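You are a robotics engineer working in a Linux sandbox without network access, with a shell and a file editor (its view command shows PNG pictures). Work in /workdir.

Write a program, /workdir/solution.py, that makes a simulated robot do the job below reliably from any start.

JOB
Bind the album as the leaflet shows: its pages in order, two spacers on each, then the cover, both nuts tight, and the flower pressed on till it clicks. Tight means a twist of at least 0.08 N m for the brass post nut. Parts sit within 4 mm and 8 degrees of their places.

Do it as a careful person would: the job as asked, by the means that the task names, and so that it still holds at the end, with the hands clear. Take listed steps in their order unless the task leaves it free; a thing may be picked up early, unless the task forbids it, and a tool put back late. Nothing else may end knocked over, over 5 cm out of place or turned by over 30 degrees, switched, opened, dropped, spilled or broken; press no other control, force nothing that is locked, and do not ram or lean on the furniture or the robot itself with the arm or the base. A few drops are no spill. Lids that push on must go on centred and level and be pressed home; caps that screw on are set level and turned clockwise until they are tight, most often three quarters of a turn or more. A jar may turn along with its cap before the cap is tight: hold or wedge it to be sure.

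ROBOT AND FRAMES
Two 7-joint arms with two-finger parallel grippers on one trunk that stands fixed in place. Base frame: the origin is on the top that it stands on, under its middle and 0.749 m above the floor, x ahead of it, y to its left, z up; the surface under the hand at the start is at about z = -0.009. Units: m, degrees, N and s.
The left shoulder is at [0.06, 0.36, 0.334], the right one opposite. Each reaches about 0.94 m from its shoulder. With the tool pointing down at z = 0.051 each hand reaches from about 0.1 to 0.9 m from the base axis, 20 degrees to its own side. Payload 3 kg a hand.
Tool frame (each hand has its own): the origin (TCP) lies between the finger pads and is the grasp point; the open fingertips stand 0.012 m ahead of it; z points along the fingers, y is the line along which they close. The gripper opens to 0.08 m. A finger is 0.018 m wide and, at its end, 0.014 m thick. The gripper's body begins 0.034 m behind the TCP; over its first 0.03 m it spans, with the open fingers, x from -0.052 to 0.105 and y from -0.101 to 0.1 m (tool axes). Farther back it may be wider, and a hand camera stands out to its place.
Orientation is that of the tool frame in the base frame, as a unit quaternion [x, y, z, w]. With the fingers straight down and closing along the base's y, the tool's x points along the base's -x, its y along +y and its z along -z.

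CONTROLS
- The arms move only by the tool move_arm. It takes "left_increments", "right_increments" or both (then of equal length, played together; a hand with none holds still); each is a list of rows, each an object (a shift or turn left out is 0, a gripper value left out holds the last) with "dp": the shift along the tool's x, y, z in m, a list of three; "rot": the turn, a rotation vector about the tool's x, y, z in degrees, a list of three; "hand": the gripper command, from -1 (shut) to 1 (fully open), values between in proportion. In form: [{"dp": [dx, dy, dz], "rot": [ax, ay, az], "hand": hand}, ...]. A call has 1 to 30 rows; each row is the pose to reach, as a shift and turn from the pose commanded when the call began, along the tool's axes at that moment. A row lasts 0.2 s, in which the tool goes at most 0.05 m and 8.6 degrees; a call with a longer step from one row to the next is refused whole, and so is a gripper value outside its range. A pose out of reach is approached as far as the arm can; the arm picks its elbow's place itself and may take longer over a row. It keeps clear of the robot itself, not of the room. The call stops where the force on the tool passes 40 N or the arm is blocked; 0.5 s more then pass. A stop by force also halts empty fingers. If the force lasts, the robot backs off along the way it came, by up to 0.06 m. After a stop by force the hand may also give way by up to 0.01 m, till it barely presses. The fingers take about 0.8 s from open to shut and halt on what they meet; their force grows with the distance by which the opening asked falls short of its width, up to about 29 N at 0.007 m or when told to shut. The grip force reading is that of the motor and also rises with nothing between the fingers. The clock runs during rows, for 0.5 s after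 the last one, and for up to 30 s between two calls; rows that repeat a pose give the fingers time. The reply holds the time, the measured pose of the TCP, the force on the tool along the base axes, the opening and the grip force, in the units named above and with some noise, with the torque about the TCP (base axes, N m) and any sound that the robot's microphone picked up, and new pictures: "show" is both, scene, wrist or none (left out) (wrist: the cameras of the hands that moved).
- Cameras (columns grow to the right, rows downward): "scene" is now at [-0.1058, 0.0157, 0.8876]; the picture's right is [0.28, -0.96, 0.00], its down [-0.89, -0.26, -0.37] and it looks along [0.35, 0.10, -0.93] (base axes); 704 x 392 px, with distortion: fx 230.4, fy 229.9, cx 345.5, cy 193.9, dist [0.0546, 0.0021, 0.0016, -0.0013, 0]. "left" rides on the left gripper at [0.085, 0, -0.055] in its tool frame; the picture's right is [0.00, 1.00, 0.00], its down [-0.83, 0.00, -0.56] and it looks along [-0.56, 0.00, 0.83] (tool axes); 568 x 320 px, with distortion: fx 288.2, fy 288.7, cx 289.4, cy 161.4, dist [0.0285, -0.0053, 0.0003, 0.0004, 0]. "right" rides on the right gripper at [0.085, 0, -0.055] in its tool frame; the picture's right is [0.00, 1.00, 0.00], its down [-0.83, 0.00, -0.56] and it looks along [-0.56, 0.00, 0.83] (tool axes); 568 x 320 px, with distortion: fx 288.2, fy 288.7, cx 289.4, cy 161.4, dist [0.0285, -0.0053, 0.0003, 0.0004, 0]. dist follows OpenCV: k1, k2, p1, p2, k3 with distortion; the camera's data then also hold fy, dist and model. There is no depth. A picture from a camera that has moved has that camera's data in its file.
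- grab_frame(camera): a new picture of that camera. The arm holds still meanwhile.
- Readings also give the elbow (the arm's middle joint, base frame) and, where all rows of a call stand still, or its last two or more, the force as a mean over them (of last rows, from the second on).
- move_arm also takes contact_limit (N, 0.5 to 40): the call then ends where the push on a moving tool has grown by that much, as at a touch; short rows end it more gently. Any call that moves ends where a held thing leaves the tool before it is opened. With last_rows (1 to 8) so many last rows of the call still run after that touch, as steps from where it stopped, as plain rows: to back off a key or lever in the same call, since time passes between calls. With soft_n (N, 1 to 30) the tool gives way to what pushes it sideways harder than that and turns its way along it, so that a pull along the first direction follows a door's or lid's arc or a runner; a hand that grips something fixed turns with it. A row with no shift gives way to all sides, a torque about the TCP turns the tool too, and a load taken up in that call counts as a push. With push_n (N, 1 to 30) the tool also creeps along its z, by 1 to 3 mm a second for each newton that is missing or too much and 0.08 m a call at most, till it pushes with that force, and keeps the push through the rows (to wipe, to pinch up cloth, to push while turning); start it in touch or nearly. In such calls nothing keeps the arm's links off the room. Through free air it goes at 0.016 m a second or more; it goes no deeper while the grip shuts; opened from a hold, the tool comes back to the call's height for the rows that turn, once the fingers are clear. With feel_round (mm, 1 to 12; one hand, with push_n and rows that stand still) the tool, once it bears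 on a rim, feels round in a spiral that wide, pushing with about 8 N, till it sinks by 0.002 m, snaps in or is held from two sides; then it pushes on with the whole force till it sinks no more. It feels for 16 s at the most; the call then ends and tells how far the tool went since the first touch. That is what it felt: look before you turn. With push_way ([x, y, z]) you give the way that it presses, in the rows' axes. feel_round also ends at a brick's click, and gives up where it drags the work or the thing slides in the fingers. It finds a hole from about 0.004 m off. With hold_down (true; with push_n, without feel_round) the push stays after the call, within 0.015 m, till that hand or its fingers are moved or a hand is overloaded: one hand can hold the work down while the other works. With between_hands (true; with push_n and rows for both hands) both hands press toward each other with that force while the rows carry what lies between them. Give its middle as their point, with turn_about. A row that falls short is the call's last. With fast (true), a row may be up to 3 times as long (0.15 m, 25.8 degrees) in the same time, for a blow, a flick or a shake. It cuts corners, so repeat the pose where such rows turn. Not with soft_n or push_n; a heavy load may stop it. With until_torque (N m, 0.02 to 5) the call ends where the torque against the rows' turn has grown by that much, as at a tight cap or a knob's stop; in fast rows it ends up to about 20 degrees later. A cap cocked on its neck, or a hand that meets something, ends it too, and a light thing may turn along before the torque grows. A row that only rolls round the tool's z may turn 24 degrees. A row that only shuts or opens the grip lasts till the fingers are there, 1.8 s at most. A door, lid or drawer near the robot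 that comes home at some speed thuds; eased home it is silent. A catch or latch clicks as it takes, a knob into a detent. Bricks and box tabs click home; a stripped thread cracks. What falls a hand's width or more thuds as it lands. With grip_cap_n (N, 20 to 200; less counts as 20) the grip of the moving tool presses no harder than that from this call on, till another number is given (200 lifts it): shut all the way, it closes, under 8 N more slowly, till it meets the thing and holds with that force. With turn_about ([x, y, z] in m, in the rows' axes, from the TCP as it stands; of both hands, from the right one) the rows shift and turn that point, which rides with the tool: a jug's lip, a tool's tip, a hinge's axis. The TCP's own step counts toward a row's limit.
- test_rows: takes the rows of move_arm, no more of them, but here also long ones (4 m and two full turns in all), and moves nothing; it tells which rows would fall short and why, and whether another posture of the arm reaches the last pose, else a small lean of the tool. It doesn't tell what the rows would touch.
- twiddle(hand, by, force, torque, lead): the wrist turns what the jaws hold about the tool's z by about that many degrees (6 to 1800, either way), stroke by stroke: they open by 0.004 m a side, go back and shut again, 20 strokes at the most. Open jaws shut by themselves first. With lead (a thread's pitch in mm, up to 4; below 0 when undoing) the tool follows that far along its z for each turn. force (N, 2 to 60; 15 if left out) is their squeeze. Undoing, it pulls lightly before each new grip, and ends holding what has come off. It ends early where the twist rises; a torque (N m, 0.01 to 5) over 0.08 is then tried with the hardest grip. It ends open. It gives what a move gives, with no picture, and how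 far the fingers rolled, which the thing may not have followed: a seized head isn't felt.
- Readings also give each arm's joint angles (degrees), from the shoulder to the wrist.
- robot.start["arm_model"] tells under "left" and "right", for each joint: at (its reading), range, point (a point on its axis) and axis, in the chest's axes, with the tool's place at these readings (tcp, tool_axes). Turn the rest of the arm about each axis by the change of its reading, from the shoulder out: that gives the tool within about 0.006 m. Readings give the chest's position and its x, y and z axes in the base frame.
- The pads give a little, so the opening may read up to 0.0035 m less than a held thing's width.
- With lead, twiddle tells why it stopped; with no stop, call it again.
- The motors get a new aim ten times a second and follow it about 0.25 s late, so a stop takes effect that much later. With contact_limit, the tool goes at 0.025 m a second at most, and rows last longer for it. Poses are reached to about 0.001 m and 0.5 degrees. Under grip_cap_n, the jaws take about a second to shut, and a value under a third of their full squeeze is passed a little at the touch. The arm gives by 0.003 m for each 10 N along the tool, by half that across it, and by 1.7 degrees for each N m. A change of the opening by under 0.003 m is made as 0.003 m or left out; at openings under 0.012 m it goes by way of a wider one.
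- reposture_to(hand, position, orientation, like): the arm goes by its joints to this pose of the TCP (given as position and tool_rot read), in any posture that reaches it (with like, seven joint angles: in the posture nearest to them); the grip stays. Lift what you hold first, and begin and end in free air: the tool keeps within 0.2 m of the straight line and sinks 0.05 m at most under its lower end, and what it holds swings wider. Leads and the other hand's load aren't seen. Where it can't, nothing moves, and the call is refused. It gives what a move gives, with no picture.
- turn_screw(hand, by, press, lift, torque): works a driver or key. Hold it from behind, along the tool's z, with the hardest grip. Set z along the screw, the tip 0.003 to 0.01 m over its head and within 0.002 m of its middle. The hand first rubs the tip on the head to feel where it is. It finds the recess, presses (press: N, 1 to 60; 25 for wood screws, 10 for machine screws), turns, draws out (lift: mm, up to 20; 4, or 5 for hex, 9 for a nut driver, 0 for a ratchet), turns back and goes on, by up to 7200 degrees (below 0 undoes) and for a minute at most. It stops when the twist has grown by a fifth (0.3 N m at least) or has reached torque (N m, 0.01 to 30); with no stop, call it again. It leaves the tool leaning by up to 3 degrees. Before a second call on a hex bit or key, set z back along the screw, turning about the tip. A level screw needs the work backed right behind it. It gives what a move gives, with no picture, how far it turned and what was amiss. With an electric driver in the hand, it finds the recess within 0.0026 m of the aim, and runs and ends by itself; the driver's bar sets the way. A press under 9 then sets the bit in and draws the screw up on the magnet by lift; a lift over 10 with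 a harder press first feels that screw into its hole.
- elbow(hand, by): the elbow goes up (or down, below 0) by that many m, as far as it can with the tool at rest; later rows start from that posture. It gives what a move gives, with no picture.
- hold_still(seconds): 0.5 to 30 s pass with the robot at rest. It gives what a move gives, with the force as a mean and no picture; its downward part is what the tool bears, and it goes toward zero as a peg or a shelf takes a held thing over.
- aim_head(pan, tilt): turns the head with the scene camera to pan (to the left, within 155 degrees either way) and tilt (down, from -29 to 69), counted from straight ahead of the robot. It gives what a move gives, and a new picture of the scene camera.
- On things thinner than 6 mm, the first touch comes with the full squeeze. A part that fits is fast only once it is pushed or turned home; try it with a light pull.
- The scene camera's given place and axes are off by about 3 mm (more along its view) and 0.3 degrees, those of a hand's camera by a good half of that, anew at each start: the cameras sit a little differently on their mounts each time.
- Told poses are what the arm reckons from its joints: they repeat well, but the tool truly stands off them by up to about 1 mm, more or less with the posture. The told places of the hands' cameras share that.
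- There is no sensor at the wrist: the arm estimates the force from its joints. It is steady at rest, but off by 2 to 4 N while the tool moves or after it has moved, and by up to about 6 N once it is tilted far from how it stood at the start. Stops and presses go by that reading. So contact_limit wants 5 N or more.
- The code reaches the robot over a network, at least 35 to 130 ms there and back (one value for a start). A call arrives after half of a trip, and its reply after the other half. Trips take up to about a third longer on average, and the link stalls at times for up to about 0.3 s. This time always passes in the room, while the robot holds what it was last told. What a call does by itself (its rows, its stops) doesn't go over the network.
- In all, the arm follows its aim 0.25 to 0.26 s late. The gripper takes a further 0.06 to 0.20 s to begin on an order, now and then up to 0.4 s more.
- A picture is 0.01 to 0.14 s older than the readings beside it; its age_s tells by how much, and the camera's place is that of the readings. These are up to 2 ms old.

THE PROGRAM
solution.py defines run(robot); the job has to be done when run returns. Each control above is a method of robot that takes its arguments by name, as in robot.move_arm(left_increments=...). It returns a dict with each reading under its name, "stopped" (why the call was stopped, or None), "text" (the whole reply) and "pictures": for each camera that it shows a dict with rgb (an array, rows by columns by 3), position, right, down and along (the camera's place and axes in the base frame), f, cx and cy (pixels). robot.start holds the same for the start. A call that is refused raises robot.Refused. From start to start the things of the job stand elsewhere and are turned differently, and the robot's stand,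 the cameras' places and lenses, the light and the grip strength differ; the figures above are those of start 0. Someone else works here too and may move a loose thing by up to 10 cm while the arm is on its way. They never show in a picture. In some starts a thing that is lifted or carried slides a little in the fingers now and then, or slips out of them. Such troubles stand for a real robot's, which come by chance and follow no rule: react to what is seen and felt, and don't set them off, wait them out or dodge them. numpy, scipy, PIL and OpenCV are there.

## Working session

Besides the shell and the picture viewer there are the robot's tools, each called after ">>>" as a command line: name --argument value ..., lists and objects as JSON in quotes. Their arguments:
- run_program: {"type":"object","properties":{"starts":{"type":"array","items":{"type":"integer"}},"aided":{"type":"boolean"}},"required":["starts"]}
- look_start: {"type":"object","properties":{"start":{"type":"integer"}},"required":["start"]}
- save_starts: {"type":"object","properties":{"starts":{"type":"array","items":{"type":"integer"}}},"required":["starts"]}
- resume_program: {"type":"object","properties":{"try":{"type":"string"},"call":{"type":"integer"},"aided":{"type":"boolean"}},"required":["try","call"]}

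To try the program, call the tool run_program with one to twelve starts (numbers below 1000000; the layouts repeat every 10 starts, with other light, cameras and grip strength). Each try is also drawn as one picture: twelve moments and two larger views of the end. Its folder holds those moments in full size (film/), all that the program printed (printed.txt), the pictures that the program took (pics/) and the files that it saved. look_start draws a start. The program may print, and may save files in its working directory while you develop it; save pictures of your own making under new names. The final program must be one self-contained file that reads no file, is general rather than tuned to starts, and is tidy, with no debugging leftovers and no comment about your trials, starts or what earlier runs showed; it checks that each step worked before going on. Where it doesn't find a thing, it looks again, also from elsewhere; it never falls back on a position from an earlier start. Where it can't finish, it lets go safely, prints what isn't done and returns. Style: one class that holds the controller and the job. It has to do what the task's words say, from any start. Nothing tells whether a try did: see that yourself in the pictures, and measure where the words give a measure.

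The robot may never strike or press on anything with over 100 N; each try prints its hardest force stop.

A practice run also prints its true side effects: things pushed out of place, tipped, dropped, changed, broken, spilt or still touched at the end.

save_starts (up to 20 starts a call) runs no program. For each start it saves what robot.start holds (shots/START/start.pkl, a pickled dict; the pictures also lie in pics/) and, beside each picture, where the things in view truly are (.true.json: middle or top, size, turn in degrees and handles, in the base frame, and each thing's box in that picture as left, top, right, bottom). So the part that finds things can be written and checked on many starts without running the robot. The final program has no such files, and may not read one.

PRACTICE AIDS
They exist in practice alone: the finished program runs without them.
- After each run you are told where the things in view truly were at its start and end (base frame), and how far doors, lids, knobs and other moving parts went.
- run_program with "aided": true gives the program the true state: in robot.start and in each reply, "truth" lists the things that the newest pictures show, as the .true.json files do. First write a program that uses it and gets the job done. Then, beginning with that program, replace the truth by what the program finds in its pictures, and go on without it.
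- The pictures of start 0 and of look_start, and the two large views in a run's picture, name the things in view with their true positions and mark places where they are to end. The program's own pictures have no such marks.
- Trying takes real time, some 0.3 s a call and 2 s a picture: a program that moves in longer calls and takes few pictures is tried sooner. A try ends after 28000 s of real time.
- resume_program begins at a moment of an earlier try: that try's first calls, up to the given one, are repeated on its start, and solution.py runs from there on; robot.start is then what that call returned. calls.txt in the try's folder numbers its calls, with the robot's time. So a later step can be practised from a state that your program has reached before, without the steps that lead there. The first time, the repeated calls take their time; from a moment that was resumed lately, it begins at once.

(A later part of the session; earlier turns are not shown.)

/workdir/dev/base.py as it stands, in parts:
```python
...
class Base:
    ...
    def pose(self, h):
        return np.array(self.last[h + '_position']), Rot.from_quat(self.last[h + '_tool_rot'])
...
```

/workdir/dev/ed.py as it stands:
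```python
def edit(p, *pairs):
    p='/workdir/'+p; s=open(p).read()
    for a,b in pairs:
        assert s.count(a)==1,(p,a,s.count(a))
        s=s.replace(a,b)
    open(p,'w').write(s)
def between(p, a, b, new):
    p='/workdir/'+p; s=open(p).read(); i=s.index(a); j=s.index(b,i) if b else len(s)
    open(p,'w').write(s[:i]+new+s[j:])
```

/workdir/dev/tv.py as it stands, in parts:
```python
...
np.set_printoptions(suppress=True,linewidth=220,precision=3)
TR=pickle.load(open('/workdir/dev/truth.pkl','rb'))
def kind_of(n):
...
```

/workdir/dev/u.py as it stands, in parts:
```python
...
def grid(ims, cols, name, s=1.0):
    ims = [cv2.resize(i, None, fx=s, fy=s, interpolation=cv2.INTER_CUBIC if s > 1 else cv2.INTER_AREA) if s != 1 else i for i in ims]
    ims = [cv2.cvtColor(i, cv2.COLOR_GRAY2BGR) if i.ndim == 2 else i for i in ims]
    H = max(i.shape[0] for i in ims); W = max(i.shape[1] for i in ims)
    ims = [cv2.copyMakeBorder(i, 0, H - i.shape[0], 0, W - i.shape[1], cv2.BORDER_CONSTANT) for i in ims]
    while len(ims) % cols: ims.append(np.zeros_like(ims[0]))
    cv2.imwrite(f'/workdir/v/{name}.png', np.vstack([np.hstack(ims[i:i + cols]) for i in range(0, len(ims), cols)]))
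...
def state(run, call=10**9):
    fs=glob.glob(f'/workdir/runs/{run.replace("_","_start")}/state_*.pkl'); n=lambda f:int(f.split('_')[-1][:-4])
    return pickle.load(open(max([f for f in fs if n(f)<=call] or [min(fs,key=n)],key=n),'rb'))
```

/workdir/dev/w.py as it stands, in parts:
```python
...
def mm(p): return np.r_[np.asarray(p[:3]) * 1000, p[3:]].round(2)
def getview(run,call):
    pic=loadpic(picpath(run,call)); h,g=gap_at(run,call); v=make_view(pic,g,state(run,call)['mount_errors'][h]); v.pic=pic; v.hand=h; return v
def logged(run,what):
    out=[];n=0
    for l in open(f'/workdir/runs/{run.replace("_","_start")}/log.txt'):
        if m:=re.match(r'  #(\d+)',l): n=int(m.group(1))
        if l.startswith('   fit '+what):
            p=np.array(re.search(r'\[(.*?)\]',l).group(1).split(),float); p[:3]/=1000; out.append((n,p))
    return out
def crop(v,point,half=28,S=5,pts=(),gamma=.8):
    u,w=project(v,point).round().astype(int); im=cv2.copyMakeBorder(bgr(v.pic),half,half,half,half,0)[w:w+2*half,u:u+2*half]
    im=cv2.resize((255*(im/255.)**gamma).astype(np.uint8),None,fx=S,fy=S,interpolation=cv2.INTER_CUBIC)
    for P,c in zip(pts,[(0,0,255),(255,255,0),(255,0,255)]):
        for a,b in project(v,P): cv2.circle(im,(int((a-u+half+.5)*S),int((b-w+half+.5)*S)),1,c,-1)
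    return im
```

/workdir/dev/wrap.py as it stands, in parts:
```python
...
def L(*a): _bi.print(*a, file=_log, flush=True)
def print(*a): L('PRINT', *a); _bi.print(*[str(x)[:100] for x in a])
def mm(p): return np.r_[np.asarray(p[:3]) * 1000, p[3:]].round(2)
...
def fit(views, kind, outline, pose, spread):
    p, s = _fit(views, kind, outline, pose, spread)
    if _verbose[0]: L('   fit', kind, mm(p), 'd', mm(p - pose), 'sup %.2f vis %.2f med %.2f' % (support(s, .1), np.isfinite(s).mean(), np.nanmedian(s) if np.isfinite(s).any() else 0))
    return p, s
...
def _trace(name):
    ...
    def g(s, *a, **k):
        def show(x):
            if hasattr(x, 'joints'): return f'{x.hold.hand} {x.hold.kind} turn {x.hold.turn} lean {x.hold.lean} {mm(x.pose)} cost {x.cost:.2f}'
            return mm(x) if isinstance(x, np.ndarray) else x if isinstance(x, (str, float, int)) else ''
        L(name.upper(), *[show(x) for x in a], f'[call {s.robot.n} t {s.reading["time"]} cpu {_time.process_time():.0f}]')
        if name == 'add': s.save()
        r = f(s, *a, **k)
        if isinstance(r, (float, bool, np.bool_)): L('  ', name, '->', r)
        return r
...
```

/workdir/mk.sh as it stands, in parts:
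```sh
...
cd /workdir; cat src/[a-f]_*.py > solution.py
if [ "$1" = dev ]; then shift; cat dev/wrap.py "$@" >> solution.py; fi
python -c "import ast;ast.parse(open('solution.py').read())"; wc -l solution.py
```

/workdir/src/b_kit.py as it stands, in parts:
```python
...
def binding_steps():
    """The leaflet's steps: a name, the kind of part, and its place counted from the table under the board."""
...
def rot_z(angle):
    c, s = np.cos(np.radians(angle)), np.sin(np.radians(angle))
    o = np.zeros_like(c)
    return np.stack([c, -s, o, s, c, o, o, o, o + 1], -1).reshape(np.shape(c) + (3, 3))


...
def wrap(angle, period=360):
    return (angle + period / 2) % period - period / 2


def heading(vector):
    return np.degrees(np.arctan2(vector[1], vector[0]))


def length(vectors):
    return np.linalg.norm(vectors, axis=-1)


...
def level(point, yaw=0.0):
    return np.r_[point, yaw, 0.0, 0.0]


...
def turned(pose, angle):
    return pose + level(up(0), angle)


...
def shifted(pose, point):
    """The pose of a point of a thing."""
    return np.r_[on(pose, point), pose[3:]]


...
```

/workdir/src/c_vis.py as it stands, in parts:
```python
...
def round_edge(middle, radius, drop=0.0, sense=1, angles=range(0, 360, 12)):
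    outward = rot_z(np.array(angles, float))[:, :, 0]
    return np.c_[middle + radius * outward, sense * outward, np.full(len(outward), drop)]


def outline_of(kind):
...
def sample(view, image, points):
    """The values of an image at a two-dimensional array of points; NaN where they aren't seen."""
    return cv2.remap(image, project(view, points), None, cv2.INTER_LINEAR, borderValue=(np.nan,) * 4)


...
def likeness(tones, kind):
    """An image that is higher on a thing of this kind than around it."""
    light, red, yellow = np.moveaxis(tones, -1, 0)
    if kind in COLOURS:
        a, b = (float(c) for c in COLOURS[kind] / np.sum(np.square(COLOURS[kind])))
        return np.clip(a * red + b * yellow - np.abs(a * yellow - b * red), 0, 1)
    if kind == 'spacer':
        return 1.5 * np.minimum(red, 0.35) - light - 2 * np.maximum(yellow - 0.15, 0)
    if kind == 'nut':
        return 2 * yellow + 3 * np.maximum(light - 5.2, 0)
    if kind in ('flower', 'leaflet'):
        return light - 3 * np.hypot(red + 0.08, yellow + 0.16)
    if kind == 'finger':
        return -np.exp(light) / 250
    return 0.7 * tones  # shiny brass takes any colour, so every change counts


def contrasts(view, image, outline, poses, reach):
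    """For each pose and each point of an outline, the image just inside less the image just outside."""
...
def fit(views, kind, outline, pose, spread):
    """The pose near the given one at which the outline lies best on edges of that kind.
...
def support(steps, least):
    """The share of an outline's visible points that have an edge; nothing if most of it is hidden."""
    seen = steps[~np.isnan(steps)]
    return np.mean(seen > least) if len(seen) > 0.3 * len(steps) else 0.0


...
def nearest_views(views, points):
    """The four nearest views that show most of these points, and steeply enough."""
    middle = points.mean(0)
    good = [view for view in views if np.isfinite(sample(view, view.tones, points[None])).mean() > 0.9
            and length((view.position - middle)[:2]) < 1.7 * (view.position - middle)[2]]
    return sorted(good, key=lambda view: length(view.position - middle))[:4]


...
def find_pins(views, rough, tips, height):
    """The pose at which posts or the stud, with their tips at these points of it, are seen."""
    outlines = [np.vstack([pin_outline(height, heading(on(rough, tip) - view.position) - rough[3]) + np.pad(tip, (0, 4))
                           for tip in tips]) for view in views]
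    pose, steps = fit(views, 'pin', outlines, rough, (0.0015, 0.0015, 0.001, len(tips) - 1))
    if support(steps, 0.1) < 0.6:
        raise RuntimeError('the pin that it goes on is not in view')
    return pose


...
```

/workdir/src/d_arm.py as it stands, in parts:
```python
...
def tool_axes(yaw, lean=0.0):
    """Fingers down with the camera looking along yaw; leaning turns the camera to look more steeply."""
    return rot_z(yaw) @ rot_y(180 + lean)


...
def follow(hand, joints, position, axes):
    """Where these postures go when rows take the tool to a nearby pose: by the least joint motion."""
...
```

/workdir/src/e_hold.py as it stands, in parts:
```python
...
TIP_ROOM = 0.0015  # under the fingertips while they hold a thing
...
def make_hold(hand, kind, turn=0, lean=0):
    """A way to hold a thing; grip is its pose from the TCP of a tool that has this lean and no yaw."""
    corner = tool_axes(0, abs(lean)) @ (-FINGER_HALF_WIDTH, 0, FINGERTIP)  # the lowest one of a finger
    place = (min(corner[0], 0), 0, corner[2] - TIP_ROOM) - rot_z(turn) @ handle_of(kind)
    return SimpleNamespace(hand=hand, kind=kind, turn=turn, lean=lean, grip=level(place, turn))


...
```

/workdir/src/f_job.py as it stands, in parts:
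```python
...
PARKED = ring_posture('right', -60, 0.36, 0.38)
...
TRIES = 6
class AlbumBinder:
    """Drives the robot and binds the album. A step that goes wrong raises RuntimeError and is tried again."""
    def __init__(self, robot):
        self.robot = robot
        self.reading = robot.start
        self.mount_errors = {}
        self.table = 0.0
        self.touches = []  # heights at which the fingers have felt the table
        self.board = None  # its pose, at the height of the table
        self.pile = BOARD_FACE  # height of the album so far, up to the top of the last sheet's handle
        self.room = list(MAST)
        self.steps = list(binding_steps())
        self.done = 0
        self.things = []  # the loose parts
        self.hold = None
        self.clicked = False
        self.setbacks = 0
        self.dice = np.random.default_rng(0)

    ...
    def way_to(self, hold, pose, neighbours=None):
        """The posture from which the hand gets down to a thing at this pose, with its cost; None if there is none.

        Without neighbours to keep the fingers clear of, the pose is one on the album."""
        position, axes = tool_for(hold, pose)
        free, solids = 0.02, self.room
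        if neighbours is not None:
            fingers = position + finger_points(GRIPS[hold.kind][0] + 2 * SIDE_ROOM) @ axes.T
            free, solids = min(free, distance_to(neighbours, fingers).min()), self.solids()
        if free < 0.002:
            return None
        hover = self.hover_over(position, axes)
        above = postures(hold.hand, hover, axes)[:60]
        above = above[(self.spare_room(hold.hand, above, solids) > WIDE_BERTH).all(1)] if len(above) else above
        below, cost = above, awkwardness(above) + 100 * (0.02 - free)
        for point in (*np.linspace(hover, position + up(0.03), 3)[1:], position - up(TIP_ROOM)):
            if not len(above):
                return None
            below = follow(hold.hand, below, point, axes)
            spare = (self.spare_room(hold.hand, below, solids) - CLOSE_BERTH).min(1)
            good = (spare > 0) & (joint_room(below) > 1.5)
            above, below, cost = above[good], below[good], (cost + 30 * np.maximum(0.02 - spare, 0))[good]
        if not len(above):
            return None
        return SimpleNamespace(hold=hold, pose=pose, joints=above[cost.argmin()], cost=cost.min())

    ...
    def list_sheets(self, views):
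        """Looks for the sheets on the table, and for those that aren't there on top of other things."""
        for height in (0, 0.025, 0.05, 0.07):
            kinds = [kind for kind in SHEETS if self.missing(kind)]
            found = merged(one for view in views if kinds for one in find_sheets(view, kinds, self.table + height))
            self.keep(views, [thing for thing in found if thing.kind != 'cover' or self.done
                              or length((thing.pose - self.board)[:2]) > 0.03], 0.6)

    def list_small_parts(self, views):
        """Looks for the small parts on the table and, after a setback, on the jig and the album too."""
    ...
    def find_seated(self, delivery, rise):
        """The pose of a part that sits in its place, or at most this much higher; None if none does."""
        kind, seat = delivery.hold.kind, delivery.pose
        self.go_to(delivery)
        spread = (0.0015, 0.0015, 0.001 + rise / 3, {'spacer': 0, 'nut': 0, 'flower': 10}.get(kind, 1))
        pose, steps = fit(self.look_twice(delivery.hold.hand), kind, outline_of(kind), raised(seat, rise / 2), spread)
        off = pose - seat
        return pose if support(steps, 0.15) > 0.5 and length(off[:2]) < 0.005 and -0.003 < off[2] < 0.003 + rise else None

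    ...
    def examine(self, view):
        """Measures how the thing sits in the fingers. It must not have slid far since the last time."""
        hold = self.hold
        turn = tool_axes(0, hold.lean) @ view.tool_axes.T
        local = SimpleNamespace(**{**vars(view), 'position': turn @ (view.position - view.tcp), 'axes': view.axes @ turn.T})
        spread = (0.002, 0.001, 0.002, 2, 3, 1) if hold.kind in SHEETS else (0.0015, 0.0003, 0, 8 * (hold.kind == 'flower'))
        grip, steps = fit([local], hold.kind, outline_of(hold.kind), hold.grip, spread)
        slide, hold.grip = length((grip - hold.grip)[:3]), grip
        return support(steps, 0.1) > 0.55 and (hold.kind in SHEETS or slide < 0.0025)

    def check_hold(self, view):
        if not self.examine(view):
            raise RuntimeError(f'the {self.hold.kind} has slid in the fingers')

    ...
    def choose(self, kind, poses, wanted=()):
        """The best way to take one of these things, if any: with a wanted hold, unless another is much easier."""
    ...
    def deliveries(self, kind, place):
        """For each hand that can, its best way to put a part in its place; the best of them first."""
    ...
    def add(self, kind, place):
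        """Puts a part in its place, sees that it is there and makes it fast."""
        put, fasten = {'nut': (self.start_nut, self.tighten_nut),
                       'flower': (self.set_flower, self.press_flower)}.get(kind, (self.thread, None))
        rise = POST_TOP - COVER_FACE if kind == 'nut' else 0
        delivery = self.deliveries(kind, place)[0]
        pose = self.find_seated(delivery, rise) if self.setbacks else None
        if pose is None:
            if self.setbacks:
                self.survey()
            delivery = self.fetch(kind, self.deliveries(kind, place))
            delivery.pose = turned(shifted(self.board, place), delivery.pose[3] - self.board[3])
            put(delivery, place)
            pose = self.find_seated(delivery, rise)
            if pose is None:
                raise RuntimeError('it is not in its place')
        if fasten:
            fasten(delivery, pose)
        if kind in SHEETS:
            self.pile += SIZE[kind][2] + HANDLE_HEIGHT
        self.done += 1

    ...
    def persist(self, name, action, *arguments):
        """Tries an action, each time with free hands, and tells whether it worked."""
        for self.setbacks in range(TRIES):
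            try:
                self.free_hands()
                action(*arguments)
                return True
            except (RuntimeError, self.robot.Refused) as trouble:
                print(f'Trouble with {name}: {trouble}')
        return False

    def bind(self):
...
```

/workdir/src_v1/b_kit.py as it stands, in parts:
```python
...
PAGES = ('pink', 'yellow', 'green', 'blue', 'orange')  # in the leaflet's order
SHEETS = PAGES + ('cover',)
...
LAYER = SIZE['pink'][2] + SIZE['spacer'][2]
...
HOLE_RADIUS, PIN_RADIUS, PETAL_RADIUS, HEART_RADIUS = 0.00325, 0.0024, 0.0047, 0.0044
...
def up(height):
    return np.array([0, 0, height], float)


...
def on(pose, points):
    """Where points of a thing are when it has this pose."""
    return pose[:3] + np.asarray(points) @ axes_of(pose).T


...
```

```bash
cd /workdir && python - <<'E'
import sys; sys.path.insert(0,'/workdir/dev')
from ed import *
edit('src/f_job.py',('''        for point in (*np.linspace(hover, position + up(0.03), 3)[1:], position - up(TIP_ROOM)):
            if not len(above):
                return None
            below = follow(hold.hand, below, point, axes)
''','''        stages = [(point, axes) for point in (*np.linspace(hover, position + up(0.03), 3)[1:], position - up(TIP_ROOM))]
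        if hold.kind == 'nut' and neighbours is None:
            stages += [(position, axes @ rot_z(turn)) for turn in (25, 50, 75)]
        for stage in stages:
            if not len(above):
                return None
            below = follow(hold.hand, below, *stage)
'''))
edit('dev/w.py',("p[:3]/=1000; out","p[:3]/=1000; p=np.pad(p,(0,6-len(p))); out"))
E
cd dev; cat > w7.py <<'E'
from w import *
from u import ortho
s=AlbumBinder(SimpleNamespace(start={})); st=state('010_25'); s.table=-.0085; s.board=level(np.r_[st['board'][:2],s.table],st['board'][3]); s.room=st['room']; s.done=3; s.pile+=LAYER; s.setbacks=1
V=[getview('010_25',n) for n in (185,187,190,192,195,197,201,203,205,207,210,212)]
t=time.time(); s.list_sheets(V); print(time.time()-t); s.list_small_parts(V); print(time.time()-t)
for x in s.things: print(x.kind,mm(x.pose),round(x.score,2))
y=[x for x in s.things if x.kind=='yellow'][0]
grid([crop(v,y.pose[:3],70,2,[on(y.pose,outline_of('yellow')[::2,:3])]) for v in nearest_views(V,on(y.pose,outline_of('yellow')[:,:3]))],4,'a')
s.joints=lambda h:PARKED
w=s.choose('yellow',[y.pose],[d.hold for d in s.deliveries('yellow',up(s.pile))]); print(w)
E
cat > w8.py <<'E'
from w import *
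b=level((.3431,-.0657,-.0085),-93.7); S=list(binding_steps())
seen=[(n,p,k) for k in SHEETS+('spacer',) for n,p in logged('010_21',k) if p[2]>-.001 and p[0]>.1]
seen.sort(key=lambda x:x[0])
for i,((n,p,k),(name,kind,place)) in enumerate(zip(seen,S)):
    v=getview('010_21',n); out=[]
    for nm,kind,place in (S[i],S[i+1]):
        seat=shifted(b,place); q,st=fit([v],kind,outline_of(kind),seat,(.0015,.0015,0,kind in SHEETS)); out.append(f'{kind} {mm(q-seat)[:2]} {support(st,.15):.2f}')
    print(n,out)
s=AlbumBinder(SimpleNamespace(start={}))
for run,kinds in (('010_21',SHEETS+('spacer',)),('010_25',SHEETS),('012_21',('nut','flower'))):
  for k in kinds:
    for n,p in logged(run,k):
        if abs(p[0])<.06 and abs(p[1])<.06 and abs(p[3])<5 and p[2]>-.018 and (k in SHEETS or p[2]>-.0145):
            s.hold=make_hold('left',k); s.hold.grip[2]-=.0004; ok=s.examine(getview(run,n)); print(run,n,k,ok,mm(s.hold.grip),mm(p)[:5])
for run,n in (('012_21',105),('012_21',109),('014_21',34),('014_21',39),('014_21',43),('014_21',49)):
    s.hold=make_hold('left','flower'); s.hold.grip[2]-=.0004; ok=s.examine(getview(run,n)); print(run,n,ok,mm(s.hold.grip))
E
export OMP_NUM_THREADS=1; (python w7.py > /tmp/w7.txt 2>&1 &) ; python w8.py; sleep 25; cat /tmp/w7.txt; tail -6 /tmp/mock.txt | cut -c1-40,330-
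```

```text
70 ['pink [-0.17  0.24] 0.91', 'spacer [-0.98  3.29] 0.50']
94 ['spacer [ 0.61 -0.76] 0.93', 'spacer [-3.6  -3.37] 0.37']
118 ['spacer [-0.15 -2.35] 0.80', 'yellow [ -1.7  -24.33] 0.00']
145 ['yellow [-0.45 -1.52] 1.00', 'spacer [-0.97 -0.68] 0.00']
170 ['spacer [-0.78 -1.97] 0.87', 'spacer [-0.82  4.08] 0.50']
196 ['spacer [ 0.42 -1.16] 0.93', 'green [0.8  4.67] 0.00']
227 ['green [-1.96 -2.48] 0.34', 'spacer [5.03 1.16] 0.19']
256 ['spacer [3.03 3.37] 0.67', 'spacer [6.63 4.79] 0.73']
305 ['spacer [ 0.66 -1.01] 0.87', 'blue [1.14 0.23] 0.00']
336 ['blue [ 0.19 -0.83] 0.89', 'spacer [5.13 1.2 ] 0.59']
388 ['spacer [-0.26 -1.72] 0.93', 'spacer [-2.26 -2.36] 0.67']
456 ['spacer [-0.04 -1.09] 1.00', 'orange [ 0.12 -3.45] 0.08']
487 ['orange [0.22 0.43] 1.00', 'spacer [-0.97 -0.68] 0.00']
552 ['spacer [-0.06 -1.  ] 1.00', 'spacer [-3.83  0.51] 0.37']
603 ['spacer [-0.49 -0.42] 0.87', 'cover [ 5.96 -1.1 ] 0.01']
634 ['cover [ 0.53 -0.19] 0.65', 'nut [3.8  1.42] 0.00']
010_21 132 yellow True [-45.37  -0.49 -16.11  -1.17  -0.43   0.93] [-45.28  -0.25 -15.86  -1.1   -0.4 ]
010_21 136 yellow True [-45.31  -0.52 -16.41  -1.23   0.19   1.01] [-45.26  -0.22 -16.19  -1.14   0.2 ]
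010_21 141 yellow True [-45.29  -0.59 -16.4   -1.08   0.25   0.99] [-45.36  -0.3  -16.2   -1.03   0.39]
010_21 474 orange True [-45.71  -0.34 -15.75   0.24  -0.22   0.55] [-45.73  -0.17 -15.52   0.22  -0.19]
010_21 478 orange True [-45.67  -0.31 -15.98   0.22   0.1    0.63] [-45.68  -0.14 -15.77   0.26   0.27]
010_21 483 orange True [-45.68  -0.27 -15.92   0.24   0.23   0.54] [-45.7   -0.12 -15.7    0.27   0.34]
010_21 621 cover True [-16.78 -20.07 -16.96  -0.23   0.11  -0.2 ] [-16.73 -20.04 -16.81  -0.13  -0.11]
010_21 625 cover True [-16.87 -20.1  -17.72  -0.26   0.02  -0.69] [-16.56 -20.53 -17.69  -0.83   0.57]
010_21 630 cover True [-17.09 -20.3  -17.49  -0.44   0.3   -0.17] [-16.87 -20.27 -17.33  -0.3    0.12]
010_21 82 spacer True [ -0.9   -0.15 -13.9    0.     0.     0.  ] [ -1.04  -0.16 -13.8    0.     0.  ]
010_21 86 spacer True [ -0.93   0.06 -13.9    0.     0.     0.  ] [ -1.07  -0.11 -13.8    0.     0.  ]
010_21 106 spacer True [ -1.82  -0.01 -13.9    0.     0.     0.  ] [ -1.45  -0.15 -14.2    0.     0.  ]
010_21 110 spacer True [ -1.85  -0.06 -13.9    0.     0.     0.  ] [ -1.45  -0.12 -14.2    0.     0.  ]
010_21 158 spacer True [ -1.4   -0.25 -13.9    0.     0.     0.  ] [ -1.37  -0.11 -13.9    0.     0.  ]
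010_21 162 spacer True [ -1.6   -0.04 -13.9    0.     0.     0.  ] [ -1.58  -0.06 -13.9    0.     0.  ]
010_21 184 spacer True [ -1.49   0.07 -13.9    0.     0.     0.  ] [ -1.49   0.11 -13.9    0.     0.  ]
010_21 188 spacer True [ -1.42  -0.05 -13.9    0.     0.     0.  ] [ -1.36   0.08 -13.9    0.     0.  ]
010_21 239 spacer True [ -0.87  -0.34 -13.9    0.     0.     0.  ] [ -0.83  -0.34 -13.9    0.     0.  ]
010_21 243 spacer True [ -1.1   -0.05 -13.9    0.     0.     0.  ] [ -1.1   -0.04 -13.9    0.     0.  ]
010_21 293 spacer True [ -1.01   0.08 -13.9    0.     0.     0.  ] [ -1.14   0.25 -13.8    0.     0.  ]
010_21 297 spacer True [ -1.08   0.04 -13.9    0.     0.     0.  ] [ -1.21  -0.16 -13.8    0.     0.  ]
010_21 370 spacer True [  0.05   0.25 -13.9    0.     0.     0.  ] [ -0.87  -0.01 -13.2    0.     0.  ]
010_21 375 spacer True [ -0.06   0.04 -13.9    0.     0.     0.  ] [ -0.93   0.11 -13.2    0.     0.  ]
010_21 424 spacer True [ -0.17  -0.1  -13.9    0.     0.     0.  ] [ -0.17   0.02 -13.9    0.     0.  ]
010_21 428 spacer True [ -0.1    0.06 -13.9    0.     0.     0.  ] [ -0.09   0.04 -13.9    0.     0.  ]
010_21 520 spacer True [ -0.44   0.   -13.9    0.     0.     0.  ] [ -1.16  -0.31 -13.4    0.     0.  ]
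010_21 524 spacer False [ -4.03   0.08 -13.9    0.     0.     0.  ] [ -4.41   0.08 -13.4    0.     0.  ]
010_21 585 spacer True [  0.34  -0.04 -13.9    0.     0.     0.  ] [ -0.69   0.08 -13.1    0.     0.  ]
010_21 590 spacer True [  0.26   0.06 -13.9    0.     0.     0.  ] [ -0.67   0.11 -13.1    0.     0.  ]
010_25 176 yellow True [-43.38  -0.91 -15.49  -0.67   0.03   0.18] [-43.36  -0.86 -15.28  -0.67   0.02]
012_21 37 nut True [ -0.66  -0.25 -13.9    0.     0.     0.  ] [ -1.78  -0.21 -13.     0.     0.  ]
012_21 44 nut True [ -0.57   0.41 -13.9    0.     0.     0.  ] [ -1.7    0.46 -13.     0.     0.  ]
012_21 92 flower True [ -0.22  -0.11 -13.9    0.79   0.     0.  ] [ -0.88  -0.18 -13.4    0.51   0.  ]
012_21 101 flower True [  0.44   0.02 -13.9    0.43   0.     0.  ] [  0.18  -0.35 -13.4   -0.91   0.  ]
012_21 105 True [ -0.75   0.29 -13.9   10.45   0.     0.  ]
012_21 109 True [  0.62  -0.05 -13.9   -2.22   0.     0.  ]
014_21 34 True [  0.24  -0.04 -13.9    0.27   0.     0.  ]
014_21 39 True [  1.18   1.18 -13.9  126.38   0.     0.  ]
014_21 43 True [  0.15  -0.12 -13.9  -24.33   0.     0.  ]
014_21 49 True [  0.03  -0.04 -13.9  -14.62   0.     0.  ]
The album is bound.
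L 4 cpu 71 rep 111 pin:l(0.0) spa:l(0.0)  11 -78] [ 12   1   0 169   0  10 -78] nut:r/-25(1.1) > nut:r(0.0) [ 40  53  35  86 -35  52  22] [ 41  53  35  86 -35  52  22] flo:l(0.0) > flo:r(0.0)
The album is bound.
L 5 cpu 68 rep 88 spa:r(0.2) > pin:l(0.0 22 -197] [  49   17    0  142    0   21 -197] nut:r/38(0.2) > nut:r(0.0) [  54   13    0  147    0   20 -190] [  54   14    0  147    0   19 -190] flo:r(0.0)
The album is bound.
L 6 cpu 67 rep 82 spa:l(1.8) > pin:l270(l(0.3) nut:l(0.0) [-21   3   0 164   0  13  42] [-21   4   0 163   0  12  43] nut:l(0.0) [ -24   -2    0  172    0   10 -116] [ -24   -1    0  172    0    9 -116] flo:l(0.0)
```

View /workdir/v/a.png

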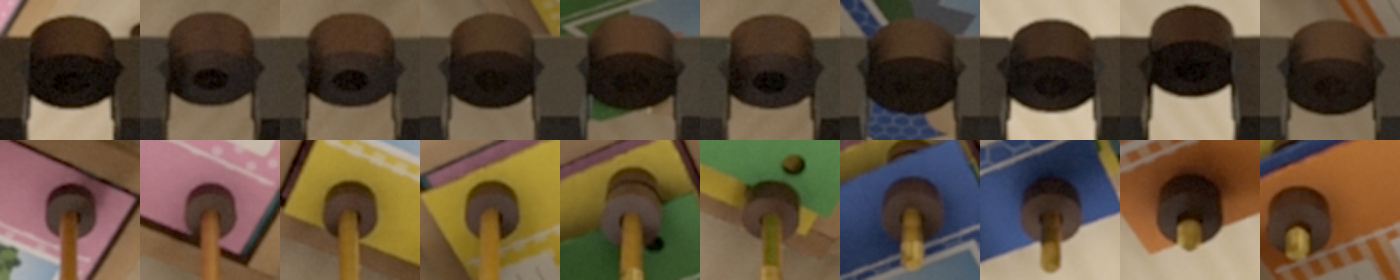

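```bash
cd /workdir/dev; cat /tmp/w7.txt; pgrep -af "mock|w7"; cp ../v/a.png ../v/b.png; cat > w8.py <<'E'
from w import *
b=level((.3431,-.0657,-.0085),-93.7); S=list(binding_steps())
seen=[(n,p,k) for k in SHEETS+('spacer',) for n,p in logged('010_21',k) if p[2]>-.001 and p[0]>.1]
seen.sort(key=lambda x:x[0])
for i,((n,p,k),(name,kind,place)) in enumerate(zip(seen,S)):
    v=getview('010_21',n); out=[]
    for tag,(nm,kind,place) in zip('+-',(S[i],S[i+1])):
        if kind!='spacer': continue
        seat=shifted(b,place); q,st=fit([v],kind,outline_of(kind),seat,(.0015,.0015,0))
        f=sample(v,v.tones,on(q,round_edge(up(.008),.0055)[None,:,:3]))[0]
        out.append(f'{tag} {np.nanmedian(st):.2f} {np.nanmedian(f,0).round(2)} page {np.mean(likeness(f,PAGES[i//3])>.5):.2f}')
    print(n,PAGES[i//3],out)
o=outline_of('flower')[:30]
for run,n in (('012_21',92),('012_21',97),('012_21',101),('012_21',105),('012_21',107),('014_21',34),('014_21',39),('014_21',41),('014_21',43),('014_21',49)):
    v=getview(run,n); p=level(v.tcp-up(.0139),heading(-v.tool_axes[:,0]))
    q,s=fit([v],'yellow',round_edge(up(.009),HEART_RADIUS),p,(.001,.001))
    r=[]
    for k in ('flower','any'):
        im=likeness(v.tones,k); P=np.array([turned(q,a) for a in range(-30,30)])
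        c=contrasts(v,im,o,P,.0007); sc=np.nanmean(np.tanh(2*np.abs(c)),1); r+=[k,sc.argmax()-30,sc.max().round(2),np.median(sc).round(2)]
    print(run,n,r,(fit([v],'any',o,q,(0,0,0,10))[0]-q)[3].round(1), mm(fit([v],'any',outline_of('flower'),p,(.001,.001,0,8))[0]-q))
E
OMP_NUM_THREADS=1 python w8.py; W=130 ../lg 010_21 524 552 | grep "cl: 7\|THREAD"
```

```text
11.07180142402649
39.326411724090576
blue [260.43 413.5   -8.5   33.59   0.     0.  ] 0.99
green [ 435.03 -380.67   -8.5   104.95    0.      0.  ] 0.98
yellow [302.11  74.3    0.91 -88.33  -7.58   2.98] 0.97
cover [203.11 -10.08  -8.5    1.22   0.     0.  ] 0.95
orange [418.24 130.9   -8.5  -92.17   0.     0.  ] 0.94
spacer [ 99.95 -35.44  -8.5    0.     0.     0.  ] 1.0
flower [ 391.88 -231.04   -8.5    -5.21    0.      0.  ] 1.0
spacer [ 318.81 -302.75   -8.5     0.      0.      0.  ] 1.0
spacer [ 299.9  -175.06   -8.5     0.      0.      0.  ] 1.0
spacer [ 211.19 -109.63   -8.5     0.      0.      0.  ] 1.0
nut [ 373.39 -277.62   -8.5     0.      0.      0.  ] 1.0
spacer [ 324.87 -410.38   -8.5     0.      0.      0.  ] 1.0
spacer [ 178.13 -206.92   -8.5     0.      0.      0.  ] 1.0
spacer [ 126.91 -196.66   -8.5     0.      0.      0.  ] 1.0
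nut [ 136.43 -503.91   -8.5     0.      0.      0.  ] 1.0
spacer [ 167.78 -406.55   -8.5     0.      0.      0.  ] 0.97
namespace(hold=namespace(hand='left', kind='yellow', turn=288, lean=0, grip=array([ -0.014,   0.042,  -0.016, 288.   ,   0.   ,   0.   ])), pose=array([  0.302,   0.074,   0.001, -88.326,  -7.582,   2.979]), joints=array([ 52.901,   2.916,   1.799, 160.802,  11.003,   8.473,  27.79 ]), cost=2.4154637727305848)
70 pink ['- 0.15 [3.59 0.72 0.09] page 0.33']
94 pink ['+ 1.04 [ 3.42  0.3  -0.05] page 0.00', '- 0.08 [ 4.19  0.63 -0.26] page 0.67']
118 pink ['+ 0.98 [ 3.43  0.36 -0.02] page 0.00']
145 yellow ['- nan [nan nan nan] page 0.00']
170 yellow ['+ 1.52 [3.37 0.39 0.  ] page 0.00', '- 0.14 [3.89 0.53 0.64] page 0.23']
196 yellow ['+ 1.50 [ 3.42  0.29 -0.04] page 0.00']
227 green ['- 0.00 [ 5.04 -0.23 -0.33] page 0.00']
256 green ['+ 1.04 [3.54 0.31 0.03] page 0.00', '- 1.04 [2.71 0.39 0.12] page 0.23']
305 green ['+ 1.05 [3.44 0.36 0.02] page 0.00']
336 blue ['- 0.62 [4.36 0.06 0.22] page 0.00']
388 blue ['+ 1.17 [ 3.21  0.29 -0.04] page 0.00', '- 0.35 [ 3.14 -0.29 -0.89] page 0.57']
456 blue ['+ 1.23 [ 3.4   0.29 -0.04] page 0.00']
487 orange ['- nan [nan nan nan] page 0.00']
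552 orange ['+ 0.88 [ 3.12  0.31 -0.04] page 0.17', '- 0.07 [3.82 0.96 0.31] page 0.67']
603 orange ['+ 0.80 [3.3  0.37 0.02] page 0.13']
THREAD [371.99 -16.72 42.29 60.2 0. ] [call 524 t 746.0 cpu 109]
 #528 right {cl: 7, n: 11, dp: [-0.0, -0.5, 10.2]} t 750.6 [374. -12.4 76.6] F [-0.2, -2.1, 1.5] T -0.12 gap 0.0144 q [ 48 16 0 14
 #533 right {cl: 7, n: 10, dp: [-0.1, 0.2, 9.7]} t 755.2 [375.4 -11.5 76.3] F [-1.2, -1.1, 1.7] T -0.1 gap 0.0144 q [ 47 17 0 143 
 #538 right {cl: 7, n: 10, dp: [0.1, 0.1, 9.8]} t 759.9 [373.7 -11.3 76.5] F [1.6, -2.8, 2.2] T -0.12 gap 0.0144 q [ 48 16 0 143 -
 #543 right {cl: 7, n: 10, dp: [0.5, 0.4, 9.3]} t 764.5 [373.4 -12.6 76. ] F [0.5, -2.2, 2.1] T -0.05 gap 0.0144 q [ 47 16 1 143 -
 #548 right {cl: 7, n: 9, dp: [-0.1, -0.4, 8.7]} t 770.1 [373. -14.1 67.5] F [-1.2, -3.5, 1.2] T 0.02 gap 0.0144 q [ 47 18 1 143 -/workdir/dev/w8.py:11: RuntimeWarning: All-NaN slice encountered
  out.append(f'{tag} {np.nanmedian(st):.2f} {np.nanmedian(f,0).round(2)} page {np.mean(likeness(f,PAGES[i//3])>.5):.2f}')
Traceback (most recent call last):
  File "/workdir/dev/w8.py", line 12, in <module>
    print(n,PAGES[i//3],out)
            ~~~~~^^^^^^
IndexError: tuple index out of range
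```

View /workdir/v/b.png

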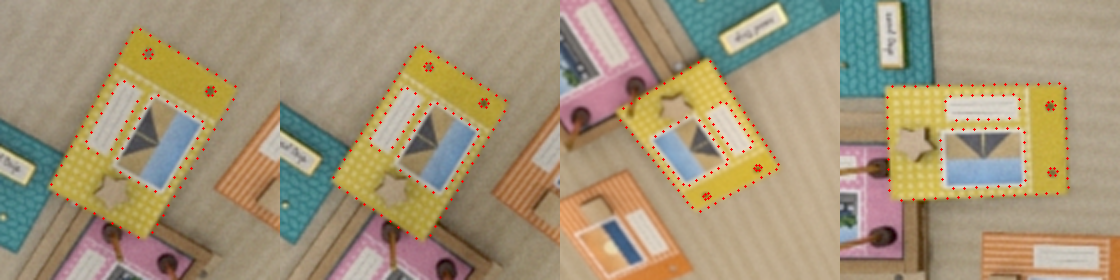

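```bash
cd /workdir/dev; tail -n +15 /tmp/mock.txt | cut -c1-600; pkill -f mock.py; sed -i 's/enumerate(zip(seen,S))/enumerate([])/' w8.py; OMP_NUM_THREADS=1 python w8.py
```

```text
The album is bound.
L 7 cpu 65 rep 86 pin:l(0.0) spa:l(0.0) spa:r(0.0) yel:l216/53(0.6) > yel:l(0.0) spa:l(0.0) spa:r(0.1) gre:l(0.0) spa:l(0.2) spa:r(0.2) blu:l330/38(0.2) > blu:l(0.0) spa:l(1.0) spa:l/-15(0.6) > spa:r(0.0) ora:r90/15(0.4) > ora:r(0.0) spa:l/-15(0.5) > spa:l(1.1) spa:l/38(0.3) > spa:r(0.6) cov:l(0.2) nut:l(0.0) [ 29   0   0 168   0  12 -33] [ 29   1   0 168   0  10 -33] nut:r(1.4) [  67   31    0  114    0   34 -181] [  67   32    0  114    0   34 -181] flo:r(0.0)
012_21 92 ['flower', -1, 0.66, 0.34, 'any', 2, 0.3, 0.16] 1.3 [-0.22  0.03  0.    1.67  0.    0.  ]
012_21 97 ['flower', -1, 0.64, 0.29, 'any', -2, 0.37, 0.16] -0.6 [ 0.5  -0.08  0.   -1.29  0.    0.  ]
012_21 101 ['flower', 0, 0.49, 0.26, 'any', -2, 0.4, 0.18] 0.4 [ 0.75 -0.09  0.   -0.71  0.    0.  ]
012_21 105 ['flower', -1, 0.86, 0.47, 'any', 0, 0.72, 0.34] -0.5 [ 0.72 -0.02  0.   -0.7   0.    0.  ]
012_21 107 ['flower', 0, 0.86, 0.48, 'any', 0, 0.7, 0.33] -0.5 [ 0.68 -0.08  0.   -0.79  0.    0.  ]
014_21 34 ['flower', 1, 0.64, 0.33, 'any', -3, 0.29, 0.15] -2.9 [-0.26 -0.22  0.   -0.92  0.    0.  ]
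014_21 39 ['flower', -17, 0.55, 0.42, 'any', -15, 0.41, 0.27] -16.0 [ -0.21  -0.14   0.   -14.79   0.     0.  ]
014_21 41 ['flower', -15, 0.56, 0.37, 'any', -14, 0.39, 0.23] -14.4 [ -0.55   0.     0.   -14.89   0.     0.  ]
014_21 43 ['flower', -14, 0.88, 0.52, 'any', -14, 0.75, 0.39] -15.4 [ -0.59   0.02   0.   -15.29   0.     0.  ]
014_21 49 ['flower', -14, 0.99, 0.66, 'any', -16, 0.78, 0.41] -15.7 [ -0.2    0.08   0.   -15.25   0.     0.  ]
```

```bash
cd /workdir && python - <<'E'
import sys; sys.path.insert(0,'/workdir/dev')
from ed import *
edit('src/c_vis.py',("fit(views, 'pin',","fit(views, 'any',"),("  # shiny brass takes any colour, so every change counts","  # for things that shine or lie in deep shade: every change counts"))
between('src/f_job.py',"        spread = (0.002, 0.001, 0.002, 2, 3, 1) if","    def check_hold",'''        spread = {'spacer': (0.0015, 0.0003), 'nut': (0.0015, 0.0003),
                  'flower': (0.001, 0.0003, 0, 8)}.get(hold.kind, (0.002, 0.001, 0.002, 2, 3, 1))
        outline = outline_of(hold.kind)
        grip, steps = fit([local], 'any' if hold.kind == 'flower' else hold.kind, outline, hold.grip, spread)
        slide, hold.grip = length((grip - hold.grip)[:3]), grip
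        if hold.kind == 'nut' and abs(fit([local], 'nut', outline, grip, (0.001, 0, 0, 0, 5))[0][4]) > 8:
            return False
        return support(steps, 0.1) > 0.55 and (hold.kind in SHEETS or slide < 0.002)

''')
edit('src/f_job.py',
("It must not have slid far since the last time.","Tells whether it sits well, and much as it did before."),
('''        off = pose - seat
        return pose if support(steps, 0.15) > 0.5 and length''','''        off, plain = pose - seat, support(steps, 0.4 if kind == 'spacer' else 0.15) > 0.5
        return pose if plain and length'''),
('''if self.setbacks else None
        if pose is None:
            if self.setbacks:''','''if self.in_doubt else None
        if pose is None:
            if self.in_doubt:'''),
('''        for self.setbacks in range(TRIES):''','''        self.in_doubt = False
        for self.setbacks in range(TRIES):'''),
('''{name}: {trouble}')
''','''{name}: {trouble}')
                self.in_doubt |= self.hold is None
'''),
('''        self.things = []
        self.list_sheets''','''        self.things, self.in_doubt = [], False
        self.list_sheets'''),
('''        self.setbacks = 0
''','''        self.setbacks = 0  # in the present step
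        self.in_doubt = False  # whether a part may be elsewhere than listed
'''))
edit('dev/wrap.py',("'sup %.2f vis","'sup %.2f/%.2f vis"),("(support(s, .1), np","(support(s, .1), support(s, .4), np"),
("if isinstance(r, (float, bool, np.bool_)):","if isinstance(r, (float, bool, np.bool_)) or name == 'find_seated' and r is None:"),
("_bi.print(*[str(x)[:100] for x in a])","_bi.print(*[str(x)[:80] for x in a])"))
E
./mk.sh dev; grep -n "heard" runs/014_start21/calls.txt | head -2; python - <<'E'
import re
l=[x for x in open('/workdir/runs/012_start21/log.txt') if "'stopped', 'text'" in x][0]; print(l[l.index('['):])
E
cd dev; export OMP_NUM_THREADS=1; (python mock.py 8 1 > /tmp/mock.txt 2>&1 &); python mock.py 6 9 | cut -c1-900; sleep 10; cat /tmp/mock.txt
```

```text
1378 solution.py
['stopped', 'text', 'time', 'left_position', 'left_tool_rot', 'left_force', 'left_wrist_torque', 'left_finger_gap', 'left_grasp_force', 'left_joint angles', 'left_elbow', 'right_position', 'right_tool_rot', 'right_force', 'right_wrist_torque', 'right_finger_gap', 'right_grasp_force', 'right_joint angles', 'right_elbow', "right joints allow a turn about the tool's z of", 'chest position', 'chest axes', 'head pan, tilt', 'stopped in row 19 (right hand)', 'pictures']

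The album is bound.
L 6 cpu 81 rep 82 spa:l(1.8) > pin:l270(0.0) > pin:l(0.0) spa:l(0.0) spa:l(0.0) yel:l216/46(0.7) > yel:l(0.0) spa:l(0.0) spa:l(2.0) gre:l(0.0) spa:r(0.0) > spa:l(0.0) spa:l/15(0.6) > spa:l(0.0) blu:l(0.0) spa:r/-15(0.0) > spa:l(0.0) spa:l/38(0.4) > spa:l(0.0) ora:l(2.4) spa:l/53(1.1) > spa:l(0.0) spa:l/28(2.8) > spa:l(0.0) cov:l(0.3) nut:l(0.0) [-21   3   0 164   0  13  42] [-21   4   0 163   0  12  43] nut:l(0.0) [ -24   -2    0  172    0   10 -116] [ -24   -1    0  172    0    9 -116] flo:l(0.0)
Trouble with the flower: no flower is within reach
The album is bound.
L 9 cpu 103 rep 107 spa:r(0.8) > pin:r90/-15(0.4) > pin:l(0.0) spa:l(0.0) spa:l(0.0) yel:l(0.0) spa:r(0.0) spa:l(1.5) gre:r60(0.0) > gre:l(0.0) spa:l/-15(0.4) > spa:l(0.0) spa:r/28(0.2) > spa:r(0.0) blu:r60(0.0) > blu:l(0.0) spa:r/28(0.1) > spa:r(0.0) spa:r/38(0.4) > spa:r(0.0) ora:l(0.7) spa:l/15(0.9) > spa:l(0.1) spa:r/38(2.4) > spa:r(0.0) cov:r180(0.0) > cov:l(0.0) nut:r(1.9) [ 40   5   0 161   0  14 -29] [ 40   6   0 161   0  13 -29] nut:r/28(0.4) > nut:r(0.0) [ 45   0   0 168   0  12 -24] [ 45   2   0 168   0  11 -24]
The album is bound.
L 8 cpu 90 rep 90 pin:l(0.0) spa:l(0.2) spa:l(0.1) yel:l(0.9) spa:l(0.2) spa:l(0.8) gre:r180/15(0.2) > gre:l(0.1) spa:l(0.9) spa:l/-15(0.4) > spa:l(0.0) blu:l(0.0) spa:l/-15(0.6) > spa:l(0.0) spa:r/38(0.1) > spa:r(0.0) ora:l180/38(0.2) > ora:l(0.0) spa:r/38(0.2) > spa:r(0.0) spa:r/38(0.4) > spa:r(0.0) cov:r/15(0.9) > cov:l(1.1) nut:r/15(0.1) > nut:r(0.0) [ 41   8   0 155   0  16 -27] [ 41   9   0 155   0  16 -27] nut:r/53(1.3) > nut:r(0.0) [ 46   4   0 162   0  14 -21] [ 46   5   0 162   0  13 -22] flo:r(0.0) > flo:l(0.0)
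The album is bound.
L 1 cpu 69 rep 105 spa:r(0.2) > pin:l(0.0) spa:l(0.0) spa:r(0.0) yel:l(0.0) spa:l(0.1) spa:r(0.8) gre:r(0.0) > gre:l(0.0) spa:l(1.8) spa:l/15(0.1) > spa:l(0.0) blu:r210/-15(0.1) > blu:l(0.0) spa:r/28(0.3) > spa:r(0.0) spa:r/28(0.4) > spa:r(0.0) ora:l(0.3) spa:r/38(0.3) > spa:r(0.0) spa:r/-25(2.2) > spa:r(0.1) cov:l(0.0) nut:l(0.0) [ 50  18   0 139   0  23 -19] [ 50  18   0 139   0  23 -19] nut:l/-15(0.6) > nut:l(0.0) [ 55  14   0 146   0  20 -14] [ 55  15   0 146   0  20 -14] flo:r/28(0.4) > flo:r(0.0)
```

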